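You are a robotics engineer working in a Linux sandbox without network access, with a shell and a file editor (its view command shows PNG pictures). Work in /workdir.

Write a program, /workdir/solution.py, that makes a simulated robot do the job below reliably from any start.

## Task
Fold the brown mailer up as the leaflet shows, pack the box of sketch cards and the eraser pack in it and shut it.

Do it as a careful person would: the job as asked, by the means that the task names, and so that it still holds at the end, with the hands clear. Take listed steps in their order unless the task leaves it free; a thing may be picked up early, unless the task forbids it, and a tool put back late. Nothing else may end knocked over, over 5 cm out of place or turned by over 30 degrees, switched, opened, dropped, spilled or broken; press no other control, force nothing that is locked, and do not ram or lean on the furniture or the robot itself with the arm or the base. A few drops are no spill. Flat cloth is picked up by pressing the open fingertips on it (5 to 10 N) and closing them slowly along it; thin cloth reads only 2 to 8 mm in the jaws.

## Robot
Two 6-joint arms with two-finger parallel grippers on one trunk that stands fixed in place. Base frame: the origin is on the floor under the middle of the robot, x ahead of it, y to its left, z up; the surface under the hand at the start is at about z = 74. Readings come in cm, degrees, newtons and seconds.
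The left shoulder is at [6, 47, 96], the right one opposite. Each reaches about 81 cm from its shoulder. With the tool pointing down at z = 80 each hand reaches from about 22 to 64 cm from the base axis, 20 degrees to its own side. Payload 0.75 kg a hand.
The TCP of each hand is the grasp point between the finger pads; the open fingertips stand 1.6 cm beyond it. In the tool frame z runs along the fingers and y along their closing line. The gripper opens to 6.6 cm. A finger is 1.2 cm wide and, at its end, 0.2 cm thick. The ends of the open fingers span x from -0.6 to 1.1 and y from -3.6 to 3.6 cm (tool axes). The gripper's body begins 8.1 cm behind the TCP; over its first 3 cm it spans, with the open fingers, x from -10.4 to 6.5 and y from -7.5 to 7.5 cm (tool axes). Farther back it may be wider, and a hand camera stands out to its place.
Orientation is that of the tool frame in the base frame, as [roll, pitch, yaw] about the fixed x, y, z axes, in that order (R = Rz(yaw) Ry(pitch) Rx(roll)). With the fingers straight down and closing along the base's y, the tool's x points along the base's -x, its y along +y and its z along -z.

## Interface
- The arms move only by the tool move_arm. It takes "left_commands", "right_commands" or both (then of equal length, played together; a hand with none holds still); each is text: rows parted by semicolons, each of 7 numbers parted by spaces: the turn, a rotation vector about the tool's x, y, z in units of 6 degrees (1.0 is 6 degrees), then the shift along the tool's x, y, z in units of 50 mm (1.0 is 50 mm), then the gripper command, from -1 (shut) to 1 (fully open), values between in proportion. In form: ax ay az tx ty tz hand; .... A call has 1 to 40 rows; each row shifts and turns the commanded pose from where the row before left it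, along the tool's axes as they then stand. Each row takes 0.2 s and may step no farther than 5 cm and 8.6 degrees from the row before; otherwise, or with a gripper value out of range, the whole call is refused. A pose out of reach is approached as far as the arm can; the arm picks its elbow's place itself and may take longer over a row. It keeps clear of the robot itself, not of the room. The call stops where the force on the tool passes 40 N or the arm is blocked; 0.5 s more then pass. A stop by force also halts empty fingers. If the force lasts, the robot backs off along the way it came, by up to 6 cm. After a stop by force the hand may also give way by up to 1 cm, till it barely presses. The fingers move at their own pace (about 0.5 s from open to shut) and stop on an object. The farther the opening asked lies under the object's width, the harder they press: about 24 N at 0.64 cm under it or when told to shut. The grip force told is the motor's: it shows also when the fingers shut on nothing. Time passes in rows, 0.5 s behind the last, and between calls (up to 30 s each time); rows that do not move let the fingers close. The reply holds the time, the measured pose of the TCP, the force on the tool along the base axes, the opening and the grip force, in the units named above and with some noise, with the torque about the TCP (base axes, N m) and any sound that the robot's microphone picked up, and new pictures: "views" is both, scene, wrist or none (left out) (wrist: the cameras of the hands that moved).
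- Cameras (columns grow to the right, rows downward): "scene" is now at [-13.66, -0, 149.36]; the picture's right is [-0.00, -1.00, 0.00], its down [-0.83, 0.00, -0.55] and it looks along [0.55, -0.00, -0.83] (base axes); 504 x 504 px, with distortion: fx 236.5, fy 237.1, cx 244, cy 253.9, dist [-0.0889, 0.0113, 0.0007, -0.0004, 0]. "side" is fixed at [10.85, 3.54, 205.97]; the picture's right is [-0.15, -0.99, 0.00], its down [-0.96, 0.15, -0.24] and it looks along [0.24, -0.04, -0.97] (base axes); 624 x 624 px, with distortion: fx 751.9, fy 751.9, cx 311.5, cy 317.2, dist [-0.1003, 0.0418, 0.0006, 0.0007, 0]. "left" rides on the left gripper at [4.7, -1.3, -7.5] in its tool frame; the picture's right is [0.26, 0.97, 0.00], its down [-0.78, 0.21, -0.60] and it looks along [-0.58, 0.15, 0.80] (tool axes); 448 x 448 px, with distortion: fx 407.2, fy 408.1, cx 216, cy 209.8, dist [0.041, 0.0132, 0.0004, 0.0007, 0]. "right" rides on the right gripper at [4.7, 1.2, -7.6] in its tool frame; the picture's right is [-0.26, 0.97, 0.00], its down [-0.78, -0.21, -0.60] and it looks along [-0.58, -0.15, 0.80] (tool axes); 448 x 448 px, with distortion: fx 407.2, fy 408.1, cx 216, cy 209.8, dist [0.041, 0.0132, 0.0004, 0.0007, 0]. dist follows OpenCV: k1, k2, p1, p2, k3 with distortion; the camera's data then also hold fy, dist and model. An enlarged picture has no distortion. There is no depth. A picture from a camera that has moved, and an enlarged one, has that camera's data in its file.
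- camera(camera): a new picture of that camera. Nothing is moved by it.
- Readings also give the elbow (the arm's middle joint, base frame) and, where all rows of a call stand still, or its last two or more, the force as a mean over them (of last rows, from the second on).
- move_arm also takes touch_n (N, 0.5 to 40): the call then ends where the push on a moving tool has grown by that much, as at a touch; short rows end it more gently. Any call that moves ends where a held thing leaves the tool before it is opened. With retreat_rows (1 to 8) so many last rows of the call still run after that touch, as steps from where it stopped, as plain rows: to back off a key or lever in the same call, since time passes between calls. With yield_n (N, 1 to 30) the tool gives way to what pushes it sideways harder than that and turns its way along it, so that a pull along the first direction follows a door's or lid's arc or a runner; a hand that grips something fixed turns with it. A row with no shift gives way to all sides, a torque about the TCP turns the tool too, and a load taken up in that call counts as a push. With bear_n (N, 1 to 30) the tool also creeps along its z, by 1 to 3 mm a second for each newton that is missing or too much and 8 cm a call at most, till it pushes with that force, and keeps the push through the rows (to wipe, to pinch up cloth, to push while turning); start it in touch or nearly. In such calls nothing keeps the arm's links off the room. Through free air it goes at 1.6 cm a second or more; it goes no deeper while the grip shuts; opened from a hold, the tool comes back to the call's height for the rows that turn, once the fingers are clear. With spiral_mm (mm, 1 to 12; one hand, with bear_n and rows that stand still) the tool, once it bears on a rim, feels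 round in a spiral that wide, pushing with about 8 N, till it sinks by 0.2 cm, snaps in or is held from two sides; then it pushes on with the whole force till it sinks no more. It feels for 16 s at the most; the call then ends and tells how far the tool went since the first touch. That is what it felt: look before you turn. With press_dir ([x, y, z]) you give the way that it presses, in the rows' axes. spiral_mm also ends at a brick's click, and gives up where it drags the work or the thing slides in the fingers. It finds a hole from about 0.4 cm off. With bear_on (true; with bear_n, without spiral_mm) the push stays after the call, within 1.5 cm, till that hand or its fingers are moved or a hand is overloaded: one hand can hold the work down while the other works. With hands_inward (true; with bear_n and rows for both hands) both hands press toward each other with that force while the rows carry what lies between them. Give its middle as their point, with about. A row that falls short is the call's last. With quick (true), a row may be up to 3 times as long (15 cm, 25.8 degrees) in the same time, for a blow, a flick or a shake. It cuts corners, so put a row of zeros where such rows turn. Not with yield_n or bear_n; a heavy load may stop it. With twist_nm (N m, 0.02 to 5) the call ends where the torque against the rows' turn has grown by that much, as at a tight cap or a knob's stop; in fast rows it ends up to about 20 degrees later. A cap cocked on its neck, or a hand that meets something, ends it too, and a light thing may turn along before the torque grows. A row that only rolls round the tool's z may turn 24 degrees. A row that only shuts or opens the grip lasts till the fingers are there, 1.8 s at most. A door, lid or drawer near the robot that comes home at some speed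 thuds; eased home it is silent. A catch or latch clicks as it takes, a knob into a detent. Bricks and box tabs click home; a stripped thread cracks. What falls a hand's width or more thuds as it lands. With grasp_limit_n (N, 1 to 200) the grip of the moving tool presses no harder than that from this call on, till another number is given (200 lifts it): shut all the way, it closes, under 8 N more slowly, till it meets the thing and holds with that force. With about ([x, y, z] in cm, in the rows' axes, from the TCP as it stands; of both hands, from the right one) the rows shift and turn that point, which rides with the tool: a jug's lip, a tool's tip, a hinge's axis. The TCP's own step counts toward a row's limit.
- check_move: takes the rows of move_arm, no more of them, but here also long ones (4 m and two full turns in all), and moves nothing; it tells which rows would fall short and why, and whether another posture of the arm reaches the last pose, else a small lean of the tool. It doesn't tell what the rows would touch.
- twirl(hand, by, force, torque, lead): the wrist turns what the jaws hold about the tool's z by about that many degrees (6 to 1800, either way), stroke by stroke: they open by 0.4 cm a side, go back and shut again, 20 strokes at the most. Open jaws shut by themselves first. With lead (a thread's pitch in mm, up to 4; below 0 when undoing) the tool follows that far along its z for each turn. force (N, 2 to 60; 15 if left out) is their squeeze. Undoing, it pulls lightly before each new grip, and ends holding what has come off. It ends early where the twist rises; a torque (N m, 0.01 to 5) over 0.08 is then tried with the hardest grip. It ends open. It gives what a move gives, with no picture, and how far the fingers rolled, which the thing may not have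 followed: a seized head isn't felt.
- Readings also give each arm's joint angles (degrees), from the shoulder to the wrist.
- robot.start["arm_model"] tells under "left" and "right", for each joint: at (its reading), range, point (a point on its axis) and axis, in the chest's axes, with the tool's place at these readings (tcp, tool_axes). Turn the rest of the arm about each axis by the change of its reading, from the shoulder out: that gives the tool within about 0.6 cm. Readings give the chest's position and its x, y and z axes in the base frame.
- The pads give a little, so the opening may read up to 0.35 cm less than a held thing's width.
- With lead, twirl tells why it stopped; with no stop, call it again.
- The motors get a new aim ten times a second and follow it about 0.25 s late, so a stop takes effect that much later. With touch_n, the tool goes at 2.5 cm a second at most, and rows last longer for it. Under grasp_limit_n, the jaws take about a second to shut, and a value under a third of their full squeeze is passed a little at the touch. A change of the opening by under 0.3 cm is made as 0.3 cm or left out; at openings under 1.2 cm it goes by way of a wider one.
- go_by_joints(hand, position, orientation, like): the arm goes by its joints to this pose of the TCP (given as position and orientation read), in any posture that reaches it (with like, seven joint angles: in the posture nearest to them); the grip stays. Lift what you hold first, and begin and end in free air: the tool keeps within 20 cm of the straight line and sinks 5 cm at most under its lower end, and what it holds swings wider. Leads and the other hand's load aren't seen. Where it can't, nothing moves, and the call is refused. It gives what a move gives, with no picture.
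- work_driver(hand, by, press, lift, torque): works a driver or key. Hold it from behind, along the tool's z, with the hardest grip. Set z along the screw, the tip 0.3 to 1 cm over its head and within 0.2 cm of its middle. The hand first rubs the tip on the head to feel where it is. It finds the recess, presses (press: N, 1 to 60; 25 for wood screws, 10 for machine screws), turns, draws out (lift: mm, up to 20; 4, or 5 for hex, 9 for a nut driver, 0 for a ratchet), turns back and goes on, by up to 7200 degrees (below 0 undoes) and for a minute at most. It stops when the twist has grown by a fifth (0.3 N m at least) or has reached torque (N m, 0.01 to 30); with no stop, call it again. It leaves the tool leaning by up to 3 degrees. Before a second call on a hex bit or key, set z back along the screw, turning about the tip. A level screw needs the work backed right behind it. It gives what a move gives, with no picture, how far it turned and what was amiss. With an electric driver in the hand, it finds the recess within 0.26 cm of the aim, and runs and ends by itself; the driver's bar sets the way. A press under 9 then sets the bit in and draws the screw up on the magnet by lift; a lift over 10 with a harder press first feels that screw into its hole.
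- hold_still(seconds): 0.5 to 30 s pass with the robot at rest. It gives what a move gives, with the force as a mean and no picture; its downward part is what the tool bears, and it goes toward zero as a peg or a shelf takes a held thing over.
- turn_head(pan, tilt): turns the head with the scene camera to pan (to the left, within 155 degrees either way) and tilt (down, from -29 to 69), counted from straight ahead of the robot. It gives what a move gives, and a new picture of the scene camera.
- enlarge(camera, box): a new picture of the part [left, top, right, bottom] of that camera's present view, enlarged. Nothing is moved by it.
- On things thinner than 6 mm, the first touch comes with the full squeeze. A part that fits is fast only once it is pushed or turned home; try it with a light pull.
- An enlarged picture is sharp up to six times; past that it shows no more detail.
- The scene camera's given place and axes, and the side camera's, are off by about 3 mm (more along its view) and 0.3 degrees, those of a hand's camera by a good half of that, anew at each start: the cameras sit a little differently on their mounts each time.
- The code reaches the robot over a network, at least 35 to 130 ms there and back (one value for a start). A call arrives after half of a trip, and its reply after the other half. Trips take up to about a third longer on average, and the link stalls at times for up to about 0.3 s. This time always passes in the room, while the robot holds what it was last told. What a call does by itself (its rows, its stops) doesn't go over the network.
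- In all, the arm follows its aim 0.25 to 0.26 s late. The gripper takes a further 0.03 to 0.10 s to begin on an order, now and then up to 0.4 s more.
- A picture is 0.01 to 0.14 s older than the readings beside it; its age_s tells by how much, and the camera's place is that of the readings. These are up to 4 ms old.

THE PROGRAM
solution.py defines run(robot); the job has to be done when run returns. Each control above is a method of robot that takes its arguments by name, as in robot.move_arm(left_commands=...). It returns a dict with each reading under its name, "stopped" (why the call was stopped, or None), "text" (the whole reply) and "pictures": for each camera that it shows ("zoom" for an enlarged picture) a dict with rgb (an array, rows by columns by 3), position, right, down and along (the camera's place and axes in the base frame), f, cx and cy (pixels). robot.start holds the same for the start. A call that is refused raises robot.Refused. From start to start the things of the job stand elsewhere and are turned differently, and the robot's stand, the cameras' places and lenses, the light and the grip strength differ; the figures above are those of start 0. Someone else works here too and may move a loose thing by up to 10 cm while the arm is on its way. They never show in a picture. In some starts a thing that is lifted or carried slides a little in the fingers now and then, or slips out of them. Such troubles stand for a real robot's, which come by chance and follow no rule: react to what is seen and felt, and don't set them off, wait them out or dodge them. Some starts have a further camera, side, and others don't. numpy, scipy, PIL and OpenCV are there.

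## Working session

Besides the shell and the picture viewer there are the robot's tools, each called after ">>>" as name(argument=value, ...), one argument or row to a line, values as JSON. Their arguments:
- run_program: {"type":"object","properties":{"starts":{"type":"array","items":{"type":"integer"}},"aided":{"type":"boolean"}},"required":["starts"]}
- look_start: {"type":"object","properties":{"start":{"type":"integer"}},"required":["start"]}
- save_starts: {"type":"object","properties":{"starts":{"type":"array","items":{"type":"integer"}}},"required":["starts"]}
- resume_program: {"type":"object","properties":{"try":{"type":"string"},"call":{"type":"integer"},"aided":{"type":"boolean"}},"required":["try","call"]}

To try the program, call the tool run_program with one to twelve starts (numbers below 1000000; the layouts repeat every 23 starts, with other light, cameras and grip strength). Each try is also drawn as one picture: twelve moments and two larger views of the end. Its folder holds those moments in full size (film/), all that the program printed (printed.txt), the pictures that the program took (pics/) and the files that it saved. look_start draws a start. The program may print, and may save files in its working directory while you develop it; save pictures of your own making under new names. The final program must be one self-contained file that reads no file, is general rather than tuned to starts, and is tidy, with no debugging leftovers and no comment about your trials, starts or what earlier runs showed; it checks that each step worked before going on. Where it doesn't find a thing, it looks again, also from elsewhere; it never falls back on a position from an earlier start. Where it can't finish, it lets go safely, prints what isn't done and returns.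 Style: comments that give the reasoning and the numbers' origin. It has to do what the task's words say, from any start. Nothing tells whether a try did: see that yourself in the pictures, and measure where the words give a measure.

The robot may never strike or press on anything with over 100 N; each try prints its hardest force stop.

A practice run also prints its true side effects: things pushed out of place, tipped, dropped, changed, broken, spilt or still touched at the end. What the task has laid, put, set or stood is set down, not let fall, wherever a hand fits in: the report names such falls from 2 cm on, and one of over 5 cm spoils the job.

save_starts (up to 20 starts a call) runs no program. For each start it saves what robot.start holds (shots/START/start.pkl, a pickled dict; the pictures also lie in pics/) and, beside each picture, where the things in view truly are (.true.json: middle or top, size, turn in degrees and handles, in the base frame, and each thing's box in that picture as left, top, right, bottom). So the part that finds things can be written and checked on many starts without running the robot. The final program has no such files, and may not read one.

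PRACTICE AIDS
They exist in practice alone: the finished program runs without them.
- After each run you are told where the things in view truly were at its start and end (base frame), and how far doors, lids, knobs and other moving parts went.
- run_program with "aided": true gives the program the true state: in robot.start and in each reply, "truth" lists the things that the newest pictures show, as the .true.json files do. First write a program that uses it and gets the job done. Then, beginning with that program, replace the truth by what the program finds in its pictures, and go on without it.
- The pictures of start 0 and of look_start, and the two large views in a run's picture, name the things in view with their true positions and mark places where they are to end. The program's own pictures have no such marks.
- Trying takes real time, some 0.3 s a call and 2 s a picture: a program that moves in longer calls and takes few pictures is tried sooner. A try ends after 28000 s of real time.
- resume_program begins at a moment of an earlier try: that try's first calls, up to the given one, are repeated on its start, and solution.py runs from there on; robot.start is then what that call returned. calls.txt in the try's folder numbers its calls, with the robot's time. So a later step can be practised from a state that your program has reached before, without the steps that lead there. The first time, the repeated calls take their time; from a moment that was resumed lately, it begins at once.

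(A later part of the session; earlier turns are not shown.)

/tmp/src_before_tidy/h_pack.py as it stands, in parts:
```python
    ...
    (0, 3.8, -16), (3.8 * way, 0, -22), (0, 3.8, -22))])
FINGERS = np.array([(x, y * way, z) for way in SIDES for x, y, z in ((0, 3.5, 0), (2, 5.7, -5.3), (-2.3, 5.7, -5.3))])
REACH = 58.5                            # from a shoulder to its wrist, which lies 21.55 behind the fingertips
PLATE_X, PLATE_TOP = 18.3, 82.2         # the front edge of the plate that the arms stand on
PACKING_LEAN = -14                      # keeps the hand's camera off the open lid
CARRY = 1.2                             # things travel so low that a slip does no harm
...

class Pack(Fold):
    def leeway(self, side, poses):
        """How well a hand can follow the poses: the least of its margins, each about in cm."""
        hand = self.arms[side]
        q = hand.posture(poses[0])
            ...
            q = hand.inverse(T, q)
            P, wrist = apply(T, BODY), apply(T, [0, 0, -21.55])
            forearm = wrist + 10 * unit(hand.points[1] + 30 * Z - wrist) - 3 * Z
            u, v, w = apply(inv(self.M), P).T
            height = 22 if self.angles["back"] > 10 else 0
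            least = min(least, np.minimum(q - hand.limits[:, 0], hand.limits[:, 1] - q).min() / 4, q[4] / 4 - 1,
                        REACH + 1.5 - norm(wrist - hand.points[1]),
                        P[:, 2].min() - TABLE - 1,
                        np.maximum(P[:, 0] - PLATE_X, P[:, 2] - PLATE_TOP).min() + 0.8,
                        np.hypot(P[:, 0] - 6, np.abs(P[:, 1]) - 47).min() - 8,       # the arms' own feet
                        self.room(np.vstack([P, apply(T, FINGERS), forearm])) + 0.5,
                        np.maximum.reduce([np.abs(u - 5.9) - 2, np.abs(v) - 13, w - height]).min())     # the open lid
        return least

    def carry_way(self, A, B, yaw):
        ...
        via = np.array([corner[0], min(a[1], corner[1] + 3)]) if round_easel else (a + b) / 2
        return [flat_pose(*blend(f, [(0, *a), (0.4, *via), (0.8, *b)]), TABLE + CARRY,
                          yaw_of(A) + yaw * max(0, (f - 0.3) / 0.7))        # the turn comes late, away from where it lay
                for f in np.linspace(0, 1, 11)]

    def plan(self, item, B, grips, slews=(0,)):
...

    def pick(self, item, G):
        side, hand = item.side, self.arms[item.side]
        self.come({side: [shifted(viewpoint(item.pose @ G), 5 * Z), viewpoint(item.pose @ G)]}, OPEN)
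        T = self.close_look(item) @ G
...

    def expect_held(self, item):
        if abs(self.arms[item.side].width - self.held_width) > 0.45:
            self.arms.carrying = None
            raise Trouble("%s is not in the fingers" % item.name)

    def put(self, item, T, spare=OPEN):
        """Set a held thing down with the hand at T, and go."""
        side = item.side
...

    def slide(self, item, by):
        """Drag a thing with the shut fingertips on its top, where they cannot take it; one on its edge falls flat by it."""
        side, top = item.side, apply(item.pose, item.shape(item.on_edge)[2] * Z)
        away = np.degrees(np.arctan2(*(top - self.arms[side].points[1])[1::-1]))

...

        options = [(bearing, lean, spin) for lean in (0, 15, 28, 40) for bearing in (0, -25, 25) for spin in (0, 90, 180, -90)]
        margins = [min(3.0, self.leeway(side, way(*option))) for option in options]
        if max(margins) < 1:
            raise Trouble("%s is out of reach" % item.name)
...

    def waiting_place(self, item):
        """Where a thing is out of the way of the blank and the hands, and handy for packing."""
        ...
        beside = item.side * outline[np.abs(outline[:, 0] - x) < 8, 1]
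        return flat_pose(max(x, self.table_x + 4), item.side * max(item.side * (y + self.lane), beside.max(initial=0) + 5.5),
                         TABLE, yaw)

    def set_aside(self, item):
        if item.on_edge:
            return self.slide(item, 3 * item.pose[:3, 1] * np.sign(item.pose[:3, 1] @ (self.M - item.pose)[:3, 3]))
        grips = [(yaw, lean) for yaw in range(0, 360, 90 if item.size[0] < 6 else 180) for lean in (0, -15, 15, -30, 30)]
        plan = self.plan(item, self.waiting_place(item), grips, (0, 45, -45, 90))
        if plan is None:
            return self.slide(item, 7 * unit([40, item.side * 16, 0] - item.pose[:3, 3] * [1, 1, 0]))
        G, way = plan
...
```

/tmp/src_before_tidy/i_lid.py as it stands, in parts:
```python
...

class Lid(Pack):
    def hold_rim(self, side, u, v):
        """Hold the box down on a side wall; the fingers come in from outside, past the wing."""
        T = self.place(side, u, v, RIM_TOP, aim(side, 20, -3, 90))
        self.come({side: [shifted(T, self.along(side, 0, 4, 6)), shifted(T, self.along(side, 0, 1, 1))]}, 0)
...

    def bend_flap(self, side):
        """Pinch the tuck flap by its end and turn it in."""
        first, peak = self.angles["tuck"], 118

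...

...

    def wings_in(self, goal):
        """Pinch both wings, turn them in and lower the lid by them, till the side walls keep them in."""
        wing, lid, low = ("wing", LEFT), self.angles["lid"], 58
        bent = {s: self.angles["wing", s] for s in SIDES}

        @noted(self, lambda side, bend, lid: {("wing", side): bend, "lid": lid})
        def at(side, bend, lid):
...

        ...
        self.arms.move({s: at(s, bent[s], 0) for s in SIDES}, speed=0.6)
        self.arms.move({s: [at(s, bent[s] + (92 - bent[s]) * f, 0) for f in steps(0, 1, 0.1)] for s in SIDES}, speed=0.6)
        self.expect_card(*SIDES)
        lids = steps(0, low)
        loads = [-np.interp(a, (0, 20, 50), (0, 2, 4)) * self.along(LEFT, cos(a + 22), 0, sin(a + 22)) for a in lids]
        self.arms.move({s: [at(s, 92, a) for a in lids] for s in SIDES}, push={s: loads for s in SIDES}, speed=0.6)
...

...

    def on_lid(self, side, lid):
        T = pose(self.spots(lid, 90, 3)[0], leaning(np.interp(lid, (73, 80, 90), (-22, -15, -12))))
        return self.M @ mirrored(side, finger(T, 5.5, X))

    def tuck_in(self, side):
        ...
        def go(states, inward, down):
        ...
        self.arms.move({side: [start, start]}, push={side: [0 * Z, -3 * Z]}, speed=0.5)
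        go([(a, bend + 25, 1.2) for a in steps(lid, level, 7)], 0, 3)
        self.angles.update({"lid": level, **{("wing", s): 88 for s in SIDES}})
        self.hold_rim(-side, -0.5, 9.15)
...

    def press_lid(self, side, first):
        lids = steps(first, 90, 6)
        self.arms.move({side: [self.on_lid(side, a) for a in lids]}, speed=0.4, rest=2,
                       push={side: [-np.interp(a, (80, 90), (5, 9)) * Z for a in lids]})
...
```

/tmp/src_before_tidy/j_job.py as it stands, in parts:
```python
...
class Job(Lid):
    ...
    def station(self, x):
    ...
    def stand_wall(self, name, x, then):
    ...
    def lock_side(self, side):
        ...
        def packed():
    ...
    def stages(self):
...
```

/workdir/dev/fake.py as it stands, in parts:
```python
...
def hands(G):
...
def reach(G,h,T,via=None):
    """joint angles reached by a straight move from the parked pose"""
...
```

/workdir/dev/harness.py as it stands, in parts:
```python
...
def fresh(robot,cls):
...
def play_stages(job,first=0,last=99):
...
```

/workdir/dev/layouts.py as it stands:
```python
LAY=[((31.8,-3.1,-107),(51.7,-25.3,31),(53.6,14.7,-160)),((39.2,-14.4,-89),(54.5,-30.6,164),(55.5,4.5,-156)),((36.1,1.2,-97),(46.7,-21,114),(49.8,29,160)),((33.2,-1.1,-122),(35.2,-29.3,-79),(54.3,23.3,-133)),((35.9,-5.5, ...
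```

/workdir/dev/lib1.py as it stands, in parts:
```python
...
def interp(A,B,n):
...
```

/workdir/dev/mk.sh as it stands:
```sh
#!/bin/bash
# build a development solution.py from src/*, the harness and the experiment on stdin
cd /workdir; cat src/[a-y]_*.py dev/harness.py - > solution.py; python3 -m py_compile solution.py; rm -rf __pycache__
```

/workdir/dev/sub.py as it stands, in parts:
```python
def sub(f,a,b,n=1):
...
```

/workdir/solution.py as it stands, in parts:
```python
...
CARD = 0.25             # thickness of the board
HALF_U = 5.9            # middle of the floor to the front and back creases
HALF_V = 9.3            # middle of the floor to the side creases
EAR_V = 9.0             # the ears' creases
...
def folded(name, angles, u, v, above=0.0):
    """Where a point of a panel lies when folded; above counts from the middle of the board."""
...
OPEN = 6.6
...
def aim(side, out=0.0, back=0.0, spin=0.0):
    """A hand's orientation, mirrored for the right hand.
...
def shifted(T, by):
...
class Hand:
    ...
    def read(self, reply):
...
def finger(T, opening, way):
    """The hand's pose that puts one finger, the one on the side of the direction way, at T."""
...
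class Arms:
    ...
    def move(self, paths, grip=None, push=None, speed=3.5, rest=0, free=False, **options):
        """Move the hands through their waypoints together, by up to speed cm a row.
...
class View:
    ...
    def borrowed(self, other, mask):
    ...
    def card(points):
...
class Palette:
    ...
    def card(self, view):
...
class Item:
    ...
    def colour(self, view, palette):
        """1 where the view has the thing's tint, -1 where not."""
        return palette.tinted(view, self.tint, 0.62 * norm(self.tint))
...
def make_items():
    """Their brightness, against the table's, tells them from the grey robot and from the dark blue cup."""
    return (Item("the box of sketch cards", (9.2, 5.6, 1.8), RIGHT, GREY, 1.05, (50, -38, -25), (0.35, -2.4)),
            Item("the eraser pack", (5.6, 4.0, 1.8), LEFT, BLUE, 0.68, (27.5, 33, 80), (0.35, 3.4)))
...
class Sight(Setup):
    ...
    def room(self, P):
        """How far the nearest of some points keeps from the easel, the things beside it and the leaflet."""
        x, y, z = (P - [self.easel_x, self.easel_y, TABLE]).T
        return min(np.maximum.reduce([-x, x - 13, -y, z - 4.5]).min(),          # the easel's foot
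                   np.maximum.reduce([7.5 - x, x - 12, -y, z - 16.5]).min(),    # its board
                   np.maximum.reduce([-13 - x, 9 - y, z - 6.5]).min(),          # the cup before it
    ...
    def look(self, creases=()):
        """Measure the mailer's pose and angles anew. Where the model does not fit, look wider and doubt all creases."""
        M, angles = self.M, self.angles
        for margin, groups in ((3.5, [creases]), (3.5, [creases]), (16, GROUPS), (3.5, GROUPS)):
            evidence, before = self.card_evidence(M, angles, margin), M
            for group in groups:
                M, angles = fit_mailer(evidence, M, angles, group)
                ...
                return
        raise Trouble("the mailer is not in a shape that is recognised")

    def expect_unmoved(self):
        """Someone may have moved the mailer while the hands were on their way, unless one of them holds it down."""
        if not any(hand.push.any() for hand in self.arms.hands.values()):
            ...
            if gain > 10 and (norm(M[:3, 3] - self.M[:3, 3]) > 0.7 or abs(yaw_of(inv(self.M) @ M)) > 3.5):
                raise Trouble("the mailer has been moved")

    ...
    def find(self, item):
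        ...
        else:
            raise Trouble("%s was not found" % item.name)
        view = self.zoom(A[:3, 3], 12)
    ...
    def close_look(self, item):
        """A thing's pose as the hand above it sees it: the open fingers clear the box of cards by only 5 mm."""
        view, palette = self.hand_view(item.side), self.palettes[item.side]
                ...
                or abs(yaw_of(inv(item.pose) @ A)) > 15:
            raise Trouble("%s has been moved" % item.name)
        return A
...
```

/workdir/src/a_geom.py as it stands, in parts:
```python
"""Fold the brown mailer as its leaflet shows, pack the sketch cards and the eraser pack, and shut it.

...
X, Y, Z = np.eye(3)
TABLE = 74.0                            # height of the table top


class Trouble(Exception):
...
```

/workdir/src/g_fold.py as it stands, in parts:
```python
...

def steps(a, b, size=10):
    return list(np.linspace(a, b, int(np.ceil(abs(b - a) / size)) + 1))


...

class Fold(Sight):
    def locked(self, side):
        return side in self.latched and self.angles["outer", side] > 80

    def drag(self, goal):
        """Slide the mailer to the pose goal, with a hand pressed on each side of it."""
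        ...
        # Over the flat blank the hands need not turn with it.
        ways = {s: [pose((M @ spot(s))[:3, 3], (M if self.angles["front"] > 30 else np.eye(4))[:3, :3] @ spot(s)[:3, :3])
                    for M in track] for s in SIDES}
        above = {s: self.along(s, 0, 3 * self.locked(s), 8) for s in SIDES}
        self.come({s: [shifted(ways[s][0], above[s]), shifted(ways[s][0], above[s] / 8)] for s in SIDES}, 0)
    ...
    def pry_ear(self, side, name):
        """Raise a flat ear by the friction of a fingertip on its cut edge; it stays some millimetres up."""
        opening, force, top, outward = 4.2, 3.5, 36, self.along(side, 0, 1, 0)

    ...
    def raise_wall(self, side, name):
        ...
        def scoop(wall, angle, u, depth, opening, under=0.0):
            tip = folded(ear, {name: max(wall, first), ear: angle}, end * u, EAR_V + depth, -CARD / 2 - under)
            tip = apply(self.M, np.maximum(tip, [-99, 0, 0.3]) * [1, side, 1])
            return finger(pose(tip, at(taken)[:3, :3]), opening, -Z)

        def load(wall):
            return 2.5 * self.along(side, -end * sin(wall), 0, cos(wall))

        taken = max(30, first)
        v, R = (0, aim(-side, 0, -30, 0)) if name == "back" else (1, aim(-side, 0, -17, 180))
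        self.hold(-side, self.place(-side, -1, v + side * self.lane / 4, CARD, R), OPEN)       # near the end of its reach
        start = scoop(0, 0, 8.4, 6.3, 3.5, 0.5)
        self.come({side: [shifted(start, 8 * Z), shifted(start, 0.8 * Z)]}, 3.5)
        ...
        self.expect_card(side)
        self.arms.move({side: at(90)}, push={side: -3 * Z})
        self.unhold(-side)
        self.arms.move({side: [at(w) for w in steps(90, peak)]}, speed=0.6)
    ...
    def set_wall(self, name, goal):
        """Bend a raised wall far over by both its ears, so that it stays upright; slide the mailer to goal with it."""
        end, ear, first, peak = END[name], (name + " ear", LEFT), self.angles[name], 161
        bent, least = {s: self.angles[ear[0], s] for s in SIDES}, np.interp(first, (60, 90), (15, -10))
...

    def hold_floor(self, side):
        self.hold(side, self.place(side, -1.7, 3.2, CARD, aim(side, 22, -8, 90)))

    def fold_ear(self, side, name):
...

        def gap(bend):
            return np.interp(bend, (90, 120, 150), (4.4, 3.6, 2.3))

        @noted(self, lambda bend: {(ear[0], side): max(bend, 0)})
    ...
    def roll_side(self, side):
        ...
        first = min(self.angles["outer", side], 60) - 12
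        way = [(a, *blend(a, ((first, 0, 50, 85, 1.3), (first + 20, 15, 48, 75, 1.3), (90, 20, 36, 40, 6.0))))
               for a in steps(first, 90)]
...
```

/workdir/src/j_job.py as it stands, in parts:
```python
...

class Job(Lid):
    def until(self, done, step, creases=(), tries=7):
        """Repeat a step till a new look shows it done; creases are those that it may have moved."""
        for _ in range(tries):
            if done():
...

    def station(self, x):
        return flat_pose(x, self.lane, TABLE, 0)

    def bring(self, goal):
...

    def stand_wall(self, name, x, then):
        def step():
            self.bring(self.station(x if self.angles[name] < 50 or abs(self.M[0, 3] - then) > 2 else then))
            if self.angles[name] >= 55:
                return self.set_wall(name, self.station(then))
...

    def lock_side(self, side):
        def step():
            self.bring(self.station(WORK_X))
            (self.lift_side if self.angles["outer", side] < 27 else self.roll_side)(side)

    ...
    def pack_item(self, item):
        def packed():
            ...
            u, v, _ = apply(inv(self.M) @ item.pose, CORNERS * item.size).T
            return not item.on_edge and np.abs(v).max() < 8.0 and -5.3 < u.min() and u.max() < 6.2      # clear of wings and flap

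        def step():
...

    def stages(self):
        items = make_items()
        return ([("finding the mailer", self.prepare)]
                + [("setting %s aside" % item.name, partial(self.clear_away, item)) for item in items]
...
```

```bash
cd /workdir; cat > src/f_sight.py <<'EOF'
# ---------------------------------------------------------------------------
# Looking at the room, the mailer and the things to be packed
# ---------------------------------------------------------------------------

class Item:
    """A thing to be packed.

    side is the hand that takes it. tint and brightness, against the table's, tell it from the grey
    robot and the dark blue cup. waits is where it is set aside (x, y, yaw), clear of the hands' ways
    and handy for packing; goes is its place in the tray (u, v).
    """

    def __init__(self, name, size, side, tint, brightness, waits, goes):
        self.name, self.size, self.side = name, np.array(size), side
        self.tint, self.brightness = tint, brightness
        self.waits, self.goes = waits, goes
        self.pose, self.on_edge = None, False

    def colour(self, view, palette):
        """1 where the view has the thing's tint, -1 where not."""
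        return palette.tinted(view, self.tint, 0.62 * norm(self.tint))

    def shape(self, on_edge):
        return self.size[[0, 2, 1]] if on_edge else self.size


def make_items():
    """They lie side by side in the tray, with a finger's room between them and 2.5 cm left for each wing."""
    return (Item("the box of sketch cards", (9.2, 5.6, 1.8), RIGHT, GREY, 1.05, (50, -38, -25), (0.35, -2.4)),
            Item("the eraser pack", (5.6, 4.0, 1.8), LEFT, BLUE, 0.68, (27.5, 33, 80), (0.35, 3.4)))


# The creases that are fitted together; each group's first one carries the others.
GROUPS = ([[name] + [(name + " ear", s) for s in SIDES] for name in ("back", "front")]
          + [[("outer", s), ("inner", s)] for s in SIDES] + [["lid", "tuck"] + [("wing", s) for s in SIDES]])


class Sight(Setup):
    """Keeps the model true to the pictures."""

    def survey(self):
        """Measure where the table begins, and where the easel to the left and the leaflet behind the work stand."""
        view, palette = self.overview(), self.palettes[HEAD]
        blank = cv2.dilate(view.covered(outlines_of(frames_of(self.M, {}))).astype(np.uint8), np.ones((5, 5))) > 0
        wood = (palette.card(view) > 0) & ~blank
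        # The easel and the leaflet's drawings are brown too, and are not to be taken for the mailer later.
        self.backdrop = view, cv2.dilate(wood.astype(np.uint8), np.ones((4, 4)))

        def least(values, where, out_of_the_way):
            return float(values[where].min()) if where.any() else out_of_the_way

        easel = cv2.morphologyEx(from_above(view, wood), cv2.MORPH_OPEN, np.ones((5, 5))) > 0.5
        easel &= (GRID_X > 30) & (GRID_X < 57) & (GRID_Y > 15)
        self.easel_y = least(GRID_Y, easel, 70.0)
        self.easel_x = least(GRID_X, easel & (GRID_Y < self.easel_y + 8), 85.0)
        white = from_above(view, (palette.tinted(view, GREY) > 0) & (view.bright > 1.2 * palette.bright))
        white = (white * (GRID_Y < self.easel_y)).sum(1) * GRID > 20        # wider than the things to be packed
        self.leaflet_x = least(GRID_X[:, 0], white & (GRID_X[:, 0] > 55), 85.0)
        green = from_above(view, (palette.tinted(view) > 0) & (view.bright > 0.6 * palette.bright))
        self.table_x = least(GRID_X[:, 0], (green * (GRID_Y > 15)).sum(1) * GRID > 12, 0.0)

    def room(self, P):
        """How far the nearest of some points keeps from the easel, the things beside it and the leaflet.

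        Each is taken as a box of its size, counted from the easel's near right corner.
        """
        x, y, z = (P - [self.easel_x, self.easel_y, TABLE]).T
        return min(np.maximum.reduce([-x, x - 13, -y, z - 4.5]).min(),          # the easel's foot
                   np.maximum.reduce([7.5 - x, x - 12, -y, z - 16.5]).min(),    # its board
                   np.maximum.reduce([-13 - x, 9 - y, z - 6.5]).min(),          # the cup before it
                   np.maximum(22 - y, z - 7).min(),                             # what lies farther left
                   (self.leaflet_x + 0.3 * z - P[:, 0]).min())                  # the leaflet leans back

    def card_evidence(self, M, angles, margin=3.5):
        view, palette = self.zoom(np.vstack(outlines_of(frames_of(M, angles))), margin), self.palettes[HEAD]
        return Evidence(view, palette.card(view), palette.clear(view) & ~view.borrowed(*self.backdrop), M[:3, 3])

    def misfit(self, evidence, M, angles):
        """The area of card that shows beside the model, and of table that shows within it, by over 4 mm."""
        view, palette = evidence.view, self.palettes[HEAD]
        covered = view.covered(outlines_of(frames_of(M, angles))).astype(np.uint8)
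        slack = np.ones((2 * round(0.4 * evidence.scale) + 1,) * 2)
        wrong = (cv2.dilate(covered, slack) == 0) & (palette.card(view) > 0) \
            | (cv2.erode(covered, slack) > 0) & (palette.tinted(view) > 0)
        return (wrong & evidence.known).sum() / evidence.scale ** 2

    def stand_aside(self, by):
        """Move the hands outward (or inward) from their parking places, as they may hide something."""
        self.park()
        self.arms.move({s: shifted(self.parked(s), [2, s * by, 5]) for s in SIDES})

    def look(self, creases=()):
        """Measure the mailer's pose and angles anew.

        Where the model does not fit to within half an ear's area, look wider, doubt all creases,
        and at last look with the hands elsewhere.
        """
        M, angles = self.M, self.angles
        for aside in (0, 10):
            if aside:
                self.stand_aside(aside)
            for margin, groups in ((3.5, [creases]), (3.5, [creases]), (16, GROUPS), (3.5, GROUPS)):
                evidence, before = self.card_evidence(M, angles, margin), M
                for group in groups:
                    M, angles = fit_mailer(evidence, M, angles, group)
                if margin < 5 and norm(M[:3, 3] - before[:3, 3]) < 2.5 and self.misfit(evidence, M, angles) < 15:
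                    self.M, self.angles = M, angles
                    return
        raise Trouble("the mailer is not in a shape that is recognised")

    def expect_unmoved(self):
        """Someone may have moved the mailer while the hands were on their way, unless one of them holds it down."""
        if not any(hand.push.any() for hand in self.arms.hands.values()):
            M, gain = fit_pose(self.card_evidence(self.M, self.angles), self.M, self.angles)
            if gain > 10 and (norm(M[:3, 3] - self.M[:3, 3]) > 0.7 or abs(yaw_of(inv(self.M) @ M)) > 3.5):
                raise Trouble("the mailer has been moved")

    def in_tray(self, A):
        u, v, _ = (inv(self.M) @ A)[:3, 3]
        return self.angles["front"] > 60 and abs(u) < HALF_U and abs(v) < HALF_V

    def search_views(self, side):
        """Ever other views of the table, with their cameras: the head's, then a hand's, which sees behind the lid."""
        yield HEAD, self.overview()
        for aside in (10, -9):
            self.stand_aside(aside)
            yield HEAD, self.overview()
        for s in (side, -side):
            for x, y, spin in ((32, 27, 0), (42, 24, -60)):
                way = self.arms[s].swing(pose([x, s * y, TABLE + 30], aim(s, 5, 0, spin)))
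                yield s, self.hand_view(s, self.arms.move({s: way}, free=True, views="wrist"))
            self.park()

    def find(self, item):
        """Note where a thing lies: roughly by its colour in a map of the table, then finely by its edges."""
        for tries, (camera, view) in enumerate(self.search_views(item.side)):
            palette = self.palettes[camera]
            seen = (item.colour(view, palette) > 0) & (view.bright > item.brightness * palette.bright)
            seen = from_above(view, seen, TABLE + item.size[2])
            seen *= (GRID_X > PLATE_X + 3) & (GRID_X < self.leaflet_x - 1.5)
            seen *= (GRID_Y < self.easel_y - 1) | (GRID_X < self.easel_x)
            A, score = seek(seen, [(CORNERS * item.size)[FACES[-1], :2]], range(0, 180, 15))
            if score > 0.25:            # the front wall may hide half of a thing in the tray
                break
        else:
            raise Trouble("%s was not found" % item.name)
        if camera == HEAD:
            view = self.zoom(A[:3, 3], 12)
        known = palette.clear(view)
        if self.in_tray(A):
            A = shifted(A, CARD * Z)
            known &= ~view.covered([outlines_of(frames_of(self.M, self.angles))[NAMES.index("front")]])
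        evidence = Evidence(view, item.colour(view, palette), known, A[:3, 3])
        fits = [(*fit_box(evidence, moved(A, [0, 0, yaw]), item.shape(on_edge)), on_edge)
                for on_edge in (False, True) for yaw in (0, 60, 120)]
        item.pose, _, item.on_edge = max(fits, key=lambda fit: fit[1] - 4 * fit[2])     # in doubt, it lies flat
        if tries:
            self.park()

    def close_look(self, item):
        """A thing's pose as the hand above it sees it: the open fingers clear the box of cards by only 5 mm."""
        view, palette = self.hand_view(item.side), self.palettes[item.side]
        evidence = Evidence(view, item.colour(view, palette), palette.clear(view), item.pose[:3, 3])
        A, score = fit_box(evidence, item.pose, item.shape(item.on_edge))
        if score < 0.4 * item.shape(item.on_edge)[:2].prod() or norm(A[:3, 3] - item.pose[:3, 3]) > 2 \
                or abs(yaw_of(inv(item.pose) @ A)) > 15:
            raise Trouble("%s has been moved" % item.name)
        return A


EOF
python3 - <<'EOF'
exec(open('/workdir/dev/sub.py').read())
sub('h_pack.py','''REACH = 58.5                            # from a shoulder to its wrist, which lies 21.55 behind the fingertips
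PLATE_X, PLATE_TOP = 18.3, 82.2         # the front edge of the plate that the arms stand on
''','''WRIST = 21.55                           # from the fingertips to the wrist's axis, by the arm model
REACH = 58.5                            # from a shoulder to its wrist, short of a stretched elbow
''')
sub('h_pack.py','apply(T, [0, 0, -21.55])','apply(T, -WRIST * Z)')
sub('a_geom.py','''TABLE = 74.0                            # height of the table top
''','''TABLE = 74.0                            # height of the table top
PLATE_X, PLATE_TOP = 18.3, 82.2         # the front edge of the robot's own plate, which the arms stand on
''')
sub('h_pack.py','''FINGERS = np.array([(x, y * way, z) for way in SIDES for x, y, z in ((0, 3.5, 0), (2, 5.7, -5.3), (-2.3, 5.7, -5.3))])
''','''FINGERS = np.array([(x, y * way, z) for way in SIDES for x, y, z in (
    (0, 3.5, 0), (2, 5.7, -5.3), (-2.3, 5.7, -5.3))])
''')
sub('h_pack.py','''class Pack(Fold):
''','''class Pack(Fold):
    """Takes the things out of the blank's way, and later into the tray."""

''')
sub('h_pack.py','''            least = min(least, np.minimum(q - hand.limits[:, 0], hand.limits[:, 1] - q).min() / 4, q[4] / 4 - 1,
                        REACH + 1.5 - norm(wrist - hand.points[1]),
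                        P[:, 2].min() - TABLE - 1,
                        np.maximum(P[:, 0] - PLATE_X, P[:, 2] - PLATE_TOP).min() + 0.8,
                        np.hypot(P[:, 0] - 6, np.abs(P[:, 1]) - 47).min() - 8,       # the arms' own feet
                        self.room(np.vstack([P, apply(T, FINGERS), forearm])) + 0.5,
                        np.maximum.reduce([np.abs(u - 5.9) - 2, np.abs(v) - 13, w - height]).min())     # the open lid
''','''            least = min(least, np.minimum(q - hand.limits[:, 0], hand.limits[:, 1] - q).min() / 4,
                        q[4] / 4 - 1,                                               # a straight wrist flips over
                        REACH + 1.5 - norm(wrist - hand.points[1]),
                        P[:, 2].min() - TABLE - 1,
                        np.maximum(P[:, 0] - PLATE_X, P[:, 2] - PLATE_TOP).min() + 0.8,
                        np.hypot(P[:, 0] - 6, np.abs(P[:, 1]) - 47).min() - 8,      # the arms' own feet
                        self.room(np.vstack([P, apply(T, FINGERS), forearm])) + 0.5,
                        np.maximum.reduce([np.abs(u - HALF_U) - 2, np.abs(v) - 13, w - height]).min())
''')
sub('h_pack.py','''            height = 22 if self.angles["back"] > 10 else 0
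''','''            height = 22 if self.angles["back"] > 10 else 0                          # of the open lid
''')
sub('h_pack.py','''        return [flat_pose(*blend(f, [(0, *a), (0.4, *via), (0.8, *b)]), TABLE + CARRY,
                          yaw_of(A) + yaw * max(0, (f - 0.3) / 0.7))        # the turn comes late, away from where it lay
                for f in np.linspace(0, 1, 11)]
''','''        # The turn comes late, away from whatever stands where the thing lay.
        return [flat_pose(*blend(f, [(0, *a), (0.4, *via), (0.8, *b)]), TABLE + CARRY,
                          yaw_of(A) + yaw * max(0, (f - 0.3) / 0.7)) for f in np.linspace(0, 1, 11)]
''')
sub('h_pack.py','''    def pick(self, item, G):
''','''    def pick(self, item, G):
        """Take a thing with the grip G; on the way down, the hand's sideways miss is made good."""
''')
sub('h_pack.py','''    def expect_held(self, item):
''','''    def expect_held(self, item):
        """The pads give by up to 0.35 cm."""
''')
sub('h_pack.py','''        """Set a held thing down with the hand at T, and go."""''','''        """Set a held thing down with the hand at T, open the fingers by spare, and go."""''')
sub('h_pack.py','''        """Drag a thing with the shut fingertips on its top, where they cannot take it; one on its edge falls flat by it."""
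''','''        """Drag a thing that cannot be taken, with the shut fingertips on its top; this lays one on its edge flat."""
''')
sub('h_pack.py','''        options = [(bearing, lean, spin) for lean in (0, 15, 28, 40) for bearing in (0, -25, 25) for spin in (0, 90, 180, -90)]
''','''        options = [(bearing, lean, spin)
                   for lean in (0, 15, 28, 40) for bearing in (0, -25, 25) for spin in (0, 90, 180, -90)]
''')
sub('h_pack.py','''        return flat_pose(max(x, self.table_x + 4), item.side * max(item.side * (y + self.lane), beside.max(initial=0) + 5.5),
                         TABLE, yaw)

    def set_aside(self, item):
        if item.on_edge:
            return self.slide(item, 3 * item.pose[:3, 1] * np.sign(item.pose[:3, 1] @ (self.M - item.pose)[:3, 3]))
        grips = [(yaw, lean) for yaw in range(0, 360, 90 if item.size[0] < 6 else 180) for lean in (0, -15, 15, -30, 30)]
        plan = self.plan(item, self.waiting_place(item), grips, (0, 45, -45, 90))
        if plan is None:
''','''        y = item.side * max(item.side * (y + self.lane), beside.max(initial=0) + 5.5)
        return flat_pose(max(x, self.table_x + 4), y, TABLE, yaw)

    def set_aside(self, item):
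        """Take a thing to its waiting place, or first get it to where and how it can be taken."""
        if item.on_edge:
            return self.slide(item, 3 * item.pose[:3, 1] * np.sign(item.pose[:3, 1] @ (self.M - item.pose)[:3, 3]))
        yaws = range(0, 360, 90 if item.size[0] < OPEN - 0.6 else 180)
        grips = [(yaw, lean) for yaw in yaws for lean in (0, -15, 15, -30, 30)]
        plan = self.plan(item, self.waiting_place(item), grips, (0, 45, -45, 90))
        if plan is None:                # toward the middle of the hand's range
''')
sub('i_lid.py','''class Lid(Pack):
''','''class Lid(Pack):
    """Folds the tuck flap and the wings, and shuts the lid."""

''')
sub('i_lid.py','''        self.arms.move({s: [at(s, bent[s] + (92 - bent[s]) * f, 0) for f in steps(0, 1, 0.1)] for s in SIDES}, speed=0.6)
''','''        self.arms.move({s: [at(s, b, 0) for b in np.linspace(bent[s], 92, 11)] for s in SIDES}, speed=0.6)
''')
sub('i_lid.py','''        """Pinch the tuck flap by its end and turn it in."""''','''        """Pinch the tuck flap by its end and turn it in; from 118 degrees it springs back to half of that."""''')
sub('i_lid.py','''        """Pinch both wings, turn them in and lower the lid by them, till the side walls keep them in."""
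''','''        """Pinch both wings, turn them in and lower the lid by them, till the side walls keep them in.

        At a lid angle of 58 degrees the fingers are just above the walls; let go, the lid rises to about 30.
        """
''')
sub('i_lid.py','''        loads = [-np''','''        # The lid's crease resists more the farther it is bent.
        loads = [-np''')
sub('i_lid.py','''    def on_lid(self, side, lid):
''','''    def on_lid(self, side, lid):
        """The hand with one finger on the lid and the other clear in front of the box."""
''')
sub('i_lid.py','''    def press_lid(self, side, first):
''','''    def press_lid(self, side, first):
        """Press the lid home from the angle first, and keep it there till its crease has set."""
''')
sub('i_lid.py','''        go([(a, bend + 25, 1.2) for a in steps(lid, level, 7)], 0, 3)
''','''        go([(a, bend + 25, 1.2) for a in steps(lid, level, 7)], 0, 3)       # the finger's push bends the flap on
''')
# ---- fold
sub('g_fold.py','''def steps(a, b, size=10):
''','''def steps(a, b, size=10):
    """Angles from a to b, so close that the straight lines between them keep within 1 mm of a crease's arc."""
''')
sub('g_fold.py','''class Fold(Sight):
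    def locked(self, side):
''','''class Fold(Sight):
    """The steps that make a tray of the blank. Each ends by noting the angles that it expects."""

    def locked(self, side):
''')
sub('g_fold.py','''        ways = {s: [pose((M @ spot(s))[:3, 3], (M if self.angles["front"] > 30 else np.eye(4))[:3, :3] @ spot(s)[:3, :3])
                    for M in track] for s in SIDES}
''','''        ways = {s: [M @ spot(s) if self.angles["front"] > 30 else pose((M @ spot(s))[:3, 3], spot(s)[:3, :3])
                    for M in track] for s in SIDES}
''')
sub('g_fold.py','''        """Raise a flat ear by the friction of a fingertip on its cut edge; it stays some millimetres up."""
''','''        """Raise a flat ear by the friction of a fingertip on its cut edge.

        Nothing gets under board that lies flat. Bent by 36 degrees, the ear's end stays about 1 cm up.
        """
''')
sub('g_fold.py','''            tip = folded(ear, {name: max(wall, first), ear: angle}, end * u, EAR_V + depth, -CARD / 2 - under)
            tip = apply(self.M, np.maximum(tip, [-99, 0, 0.3]) * [1, side, 1])
            return finger(pose(tip, at(taken)[:3, :3]), opening, -Z)

        def load(wall):
''','''            """The lower finger under the ear. It rises on its way in: pushed along the table, it would jam."""
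            tip = folded(ear, {name: max(wall, first), ear: angle}, end * u, EAR_V + depth, -CARD / 2 - under)
            tip[2] = max(tip[2], np.interp(depth, (4.6, 6.3), (0.6, 0.4)))
            return finger(pose(apply(self.M, tip * [1, side, 1]), at(taken)[:3, :3]), opening, -Z)

        def load(wall):
            """What the wall's crease resists with."""
''')
sub('g_fold.py','''        v, R = (0, aim(-side, 0, -30, 0)) if name == "back" else (1, aim(-side, 0, -17, 180))
        self.hold(-side, self.place(-side, -1, v + side * self.lane / 4, CARD, R), OPEN)       # near the end of its reach
''','''        # The other hand holds the floor down, leaning away from the wall's swing, near the end of its reach.
        v, R = (0, aim(-side, 0, -30, 0)) if name == "back" else (1, aim(-side, 0, -17, 180))
        self.hold(-side, self.place(-side, -1, v + side * self.lane / 4, CARD, R), OPEN)
''')
sub('g_fold.py','''        self.arms.move({side: at(90)}, push={side: -3 * Z})
''','''        self.arms.move({side: at(90)}, push={side: -3 * Z})     # from here on this hand keeps the floor down itself
''')
sub('g_fold.py','''        """Bend a raised wall far over by both its ears, so that it stays upright; slide the mailer to goal with it."""
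''','''        """Slide the mailer to goal by a raised wall's ears, then bend the wall so far over that it stays upright."""
''')
sub('g_fold.py','''    def hold_floor(self, side):
''','''    def hold_floor(self, side):
        """Hold the tray down from inside, leaning out of the other hand's way."""
''')
sub('g_fold.py','''        def gap(bend):
''','''        def gap(bend):
            """The opening that keeps the other finger just outside the wall."""
''')
sub('g_fold.py','''        way = [(a, *blend''','''        # Each waypoint: the wall's angle, the inner wall's roll, the hand's lean and twist, and the opening.
        way = [(a, *blend''')
sub('j_job.py','''class Job(Lid):
''','''class Job(Lid):
    """Chooses each step by the shape that the mailer is seen in."""

''')
sub('j_job.py','''    def station(self, x):
''','''    def station(self, x):
        """The mailer square to the robot, at the distance x."""
''')
sub('j_job.py','''    def stand_wall(self, name, x, then):
        def step():
''','''    def stand_wall(self, name, x, then):
        """Raise a wall at the station x and set it at the station then; both hands can take it from 55 degrees on."""
        def step():
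''')
sub('j_job.py','''    def lock_side(self, side):
        def step():
''','''    def lock_side(self, side):
        """From 27 degrees on, a side wall's edge is high enough for the hand that rolls it."""
        def step():
''')
sub('j_job.py','''            return not item.on_edge and np.abs(v).max() < 8.0 and -5.3 < u.min() and u.max() < 6.2      # clear of wings and flap
''','''            # It has to lie flat, and clear of where the wings and the flap come down.
            return not item.on_edge and np.abs(v).max() < 8.0 and -5.3 < u.min() and u.max() < 6.2
''')
sub('j_job.py','''    def stages(self):
''','''    def stages(self):
        """The things are first taken out of the way: they lie where the hands have to work."""
''')
EOF
cat > dev/final.sh <<'EOF'
#!/bin/bash
# build the final solution.py
cd /workdir; cat src/*.py | grep -v '^ *@noted(' > solution.py; python3 -m py_compile solution.py; rm -rf __pycache__
awk 'length>120{print FNR": "length}' solution.py; wc -l solution.py
EOF
chmod +x dev/final.sh; dev/final.sh; python3 -m pyflakes solution.py 2>&1 | head; cat /tmp/d1.py | head -30
```

```text
1978 solution.py
python3.13: No module named pyflakes
import time
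exec(open('/workdir/dev/layouts.py').read())
YE=[28.5,24.6,40,34.2,24.2,38.6,38,38,37,29,39,40]; XE={4:48}; XL={0:64.4,1:67.6,3:67.6,4:69.2,5:67.2,11:66}
ONLY[:]=['reach','limit','pitch','plate','table','jump','easel','board']
for k,(m,c,e) in enumerate(LAY):
    j=dry(Job,lane=float(np.clip(YE[k]-34,-5.5,0))); j.easel_y=YE[k]; j.easel_x=XE.get(k,43.2); j.leaflet_x=XL.get(k,65); j.M=flat_pose(m[0],m[1],74,m[2]+90)
    OBST.clear(); OBST['easel']=(flat_pose(j.easel_x+6.5,j.easel_y+12,74,0),(13,24,5)); OBST['board']=(flat_pose(j.easel_x+10,j.easel_y+12,74,0),(6,24,16))
    j.arms.quiet=False
    for it,p in zip(make_items(),(c,e)):
        it.pose=flat_pose(p[0],p[1],74,p[2])
        for n in range(3):
            out=[]
            j.pick=lambda item,G_,j=j:(out.append(('grip',round(yaw_of(G_)),round(np.degrees(np.arccos(-G_[2,2]))))),Job.pick(j,item,G_))
            j.put=lambda item,T,spare=0,j=j:(out.append(P3(T)),Job.put(j,item,T))
            def sl(item,by,j=j): out.append(('slide',by)); Job.slide(j,item,by); item.pose=shifted(item.pose,by)
            j.slide=sl; t=time.time()
            try: j.set_aside(it)
            except Trouble as e_: out.append(str(e_))
            print('==',k,it.name[4:10],p,out)
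            if out[0][0]!='slide': break
```

```bash
cd /workdir; dev/mk.sh <<'EOF'
class J(Logged,Job): pass
def run(robot): play_stages(fresh(robot,J))
EOF
timeout 500 python3 dev/dry.py < /tmp/d1.py 2>&1 | grep "==" | cut -c1-150 | head -30
```

```text
== 0 box of (51.7, -25.3, 31) [('grip', 180, 0), '(50.00 -43.50 155.0)']
== 0 eraser (53.6, 14.7, -160) [('grip', -90, 0), '(27.50 27.50 170.0)']
== 1 box of (54.5, -30.6, 164) [('grip', 0, 0), '(50.00 -43.50 155.0)']
== 1 eraser (55.5, 4.5, -156) [('slide', array([-5.62,  4.17,  0.  ]))]
== 1 eraser (55.5, 4.5, -156) [('grip', 0, 15), '(27.50 27.50 -100.0)']
== 2 box of (46.7, -21, 114) [('grip', 0, 0), '(50.00 -38.00 155.0)']
== 2 eraser (49.8, 29, 160) [('grip', 0, 0), '(27.50 33.00 80.0)']
== 3 box of (35.2, -29.3, -79) [('grip', 0, 0), '(50.00 -38.00 -25.0)']
== 3 eraser (54.3, 23.3, -133) [('grip', 180, 0), '(27.50 33.00 80.0)']
== 4 box of (50.4, -34.3, 160) [('grip', 0, 0), '(50.00 -43.50 155.0)']
== 4 eraser (63.7, 12.1, 114) [('slide', array([-6.91,  1.14,  0.  ]))]
== 4 eraser (63.7, 12.1, 114) [('grip', 0, 15), '(27.50 27.50 80.0)']
== 5 box of (52.5, -27.2, 132) [('grip', 0, 0), '(50.00 -38.00 155.0)']
== 5 eraser (61.3, 29.7, 168) [('slide', array([-5.89, -3.79,  0.  ]))]
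== 5 eraser (61.3, 29.7, 168) [('grip', 0, 0), '(27.50 33.00 80.0)']
== 6 box of (48.8, -25, -50) [('grip', 0, 0), '(50.00 -38.00 -25.0)']
== 6 eraser (29.8, 25.6, 105) [('grip', 0, 0), '(27.50 33.00 80.0)']
== 7 box of (35.5, -26.8, 113) [('grip', 0, 0), '(50.00 -38.00 155.0)']
== 7 eraser (50, 33.9, 5) [('grip', 90, 30), '(27.50 33.00 170.0)']
== 8 box of (45.2, -25.2, 77) [('grip', 0, 0), '(50.00 -38.00 155.0)']
== 8 eraser (51.1, 20.3, -157) [('grip', 180, 0), '(27.50 33.00 80.0)']
== 9 box of (50.6, -29.5, 93) [('grip', 0, 0), '(50.00 -43.00 155.0)']
== 9 eraser (54, 19.8, -167) [('grip', 0, 15), '(27.50 28.00 -100.0)']
== 10 box of (44, -31.3, -50) [('grip', 0, 0), '(50.00 -38.00 -25.0)']
== 10 eraser (53.5, 23.2, 83) [('grip', 0, 0), '(27.50 33.00 80.0)']
== 11 box of (54.8, -19.6, 155) [('grip', 0, 0), '(50.00 -38.00 155.0)']
== 11 eraser (55.1, 31.8, -24) [('grip', 90, 15), '(27.50 33.00 170.0)']
```

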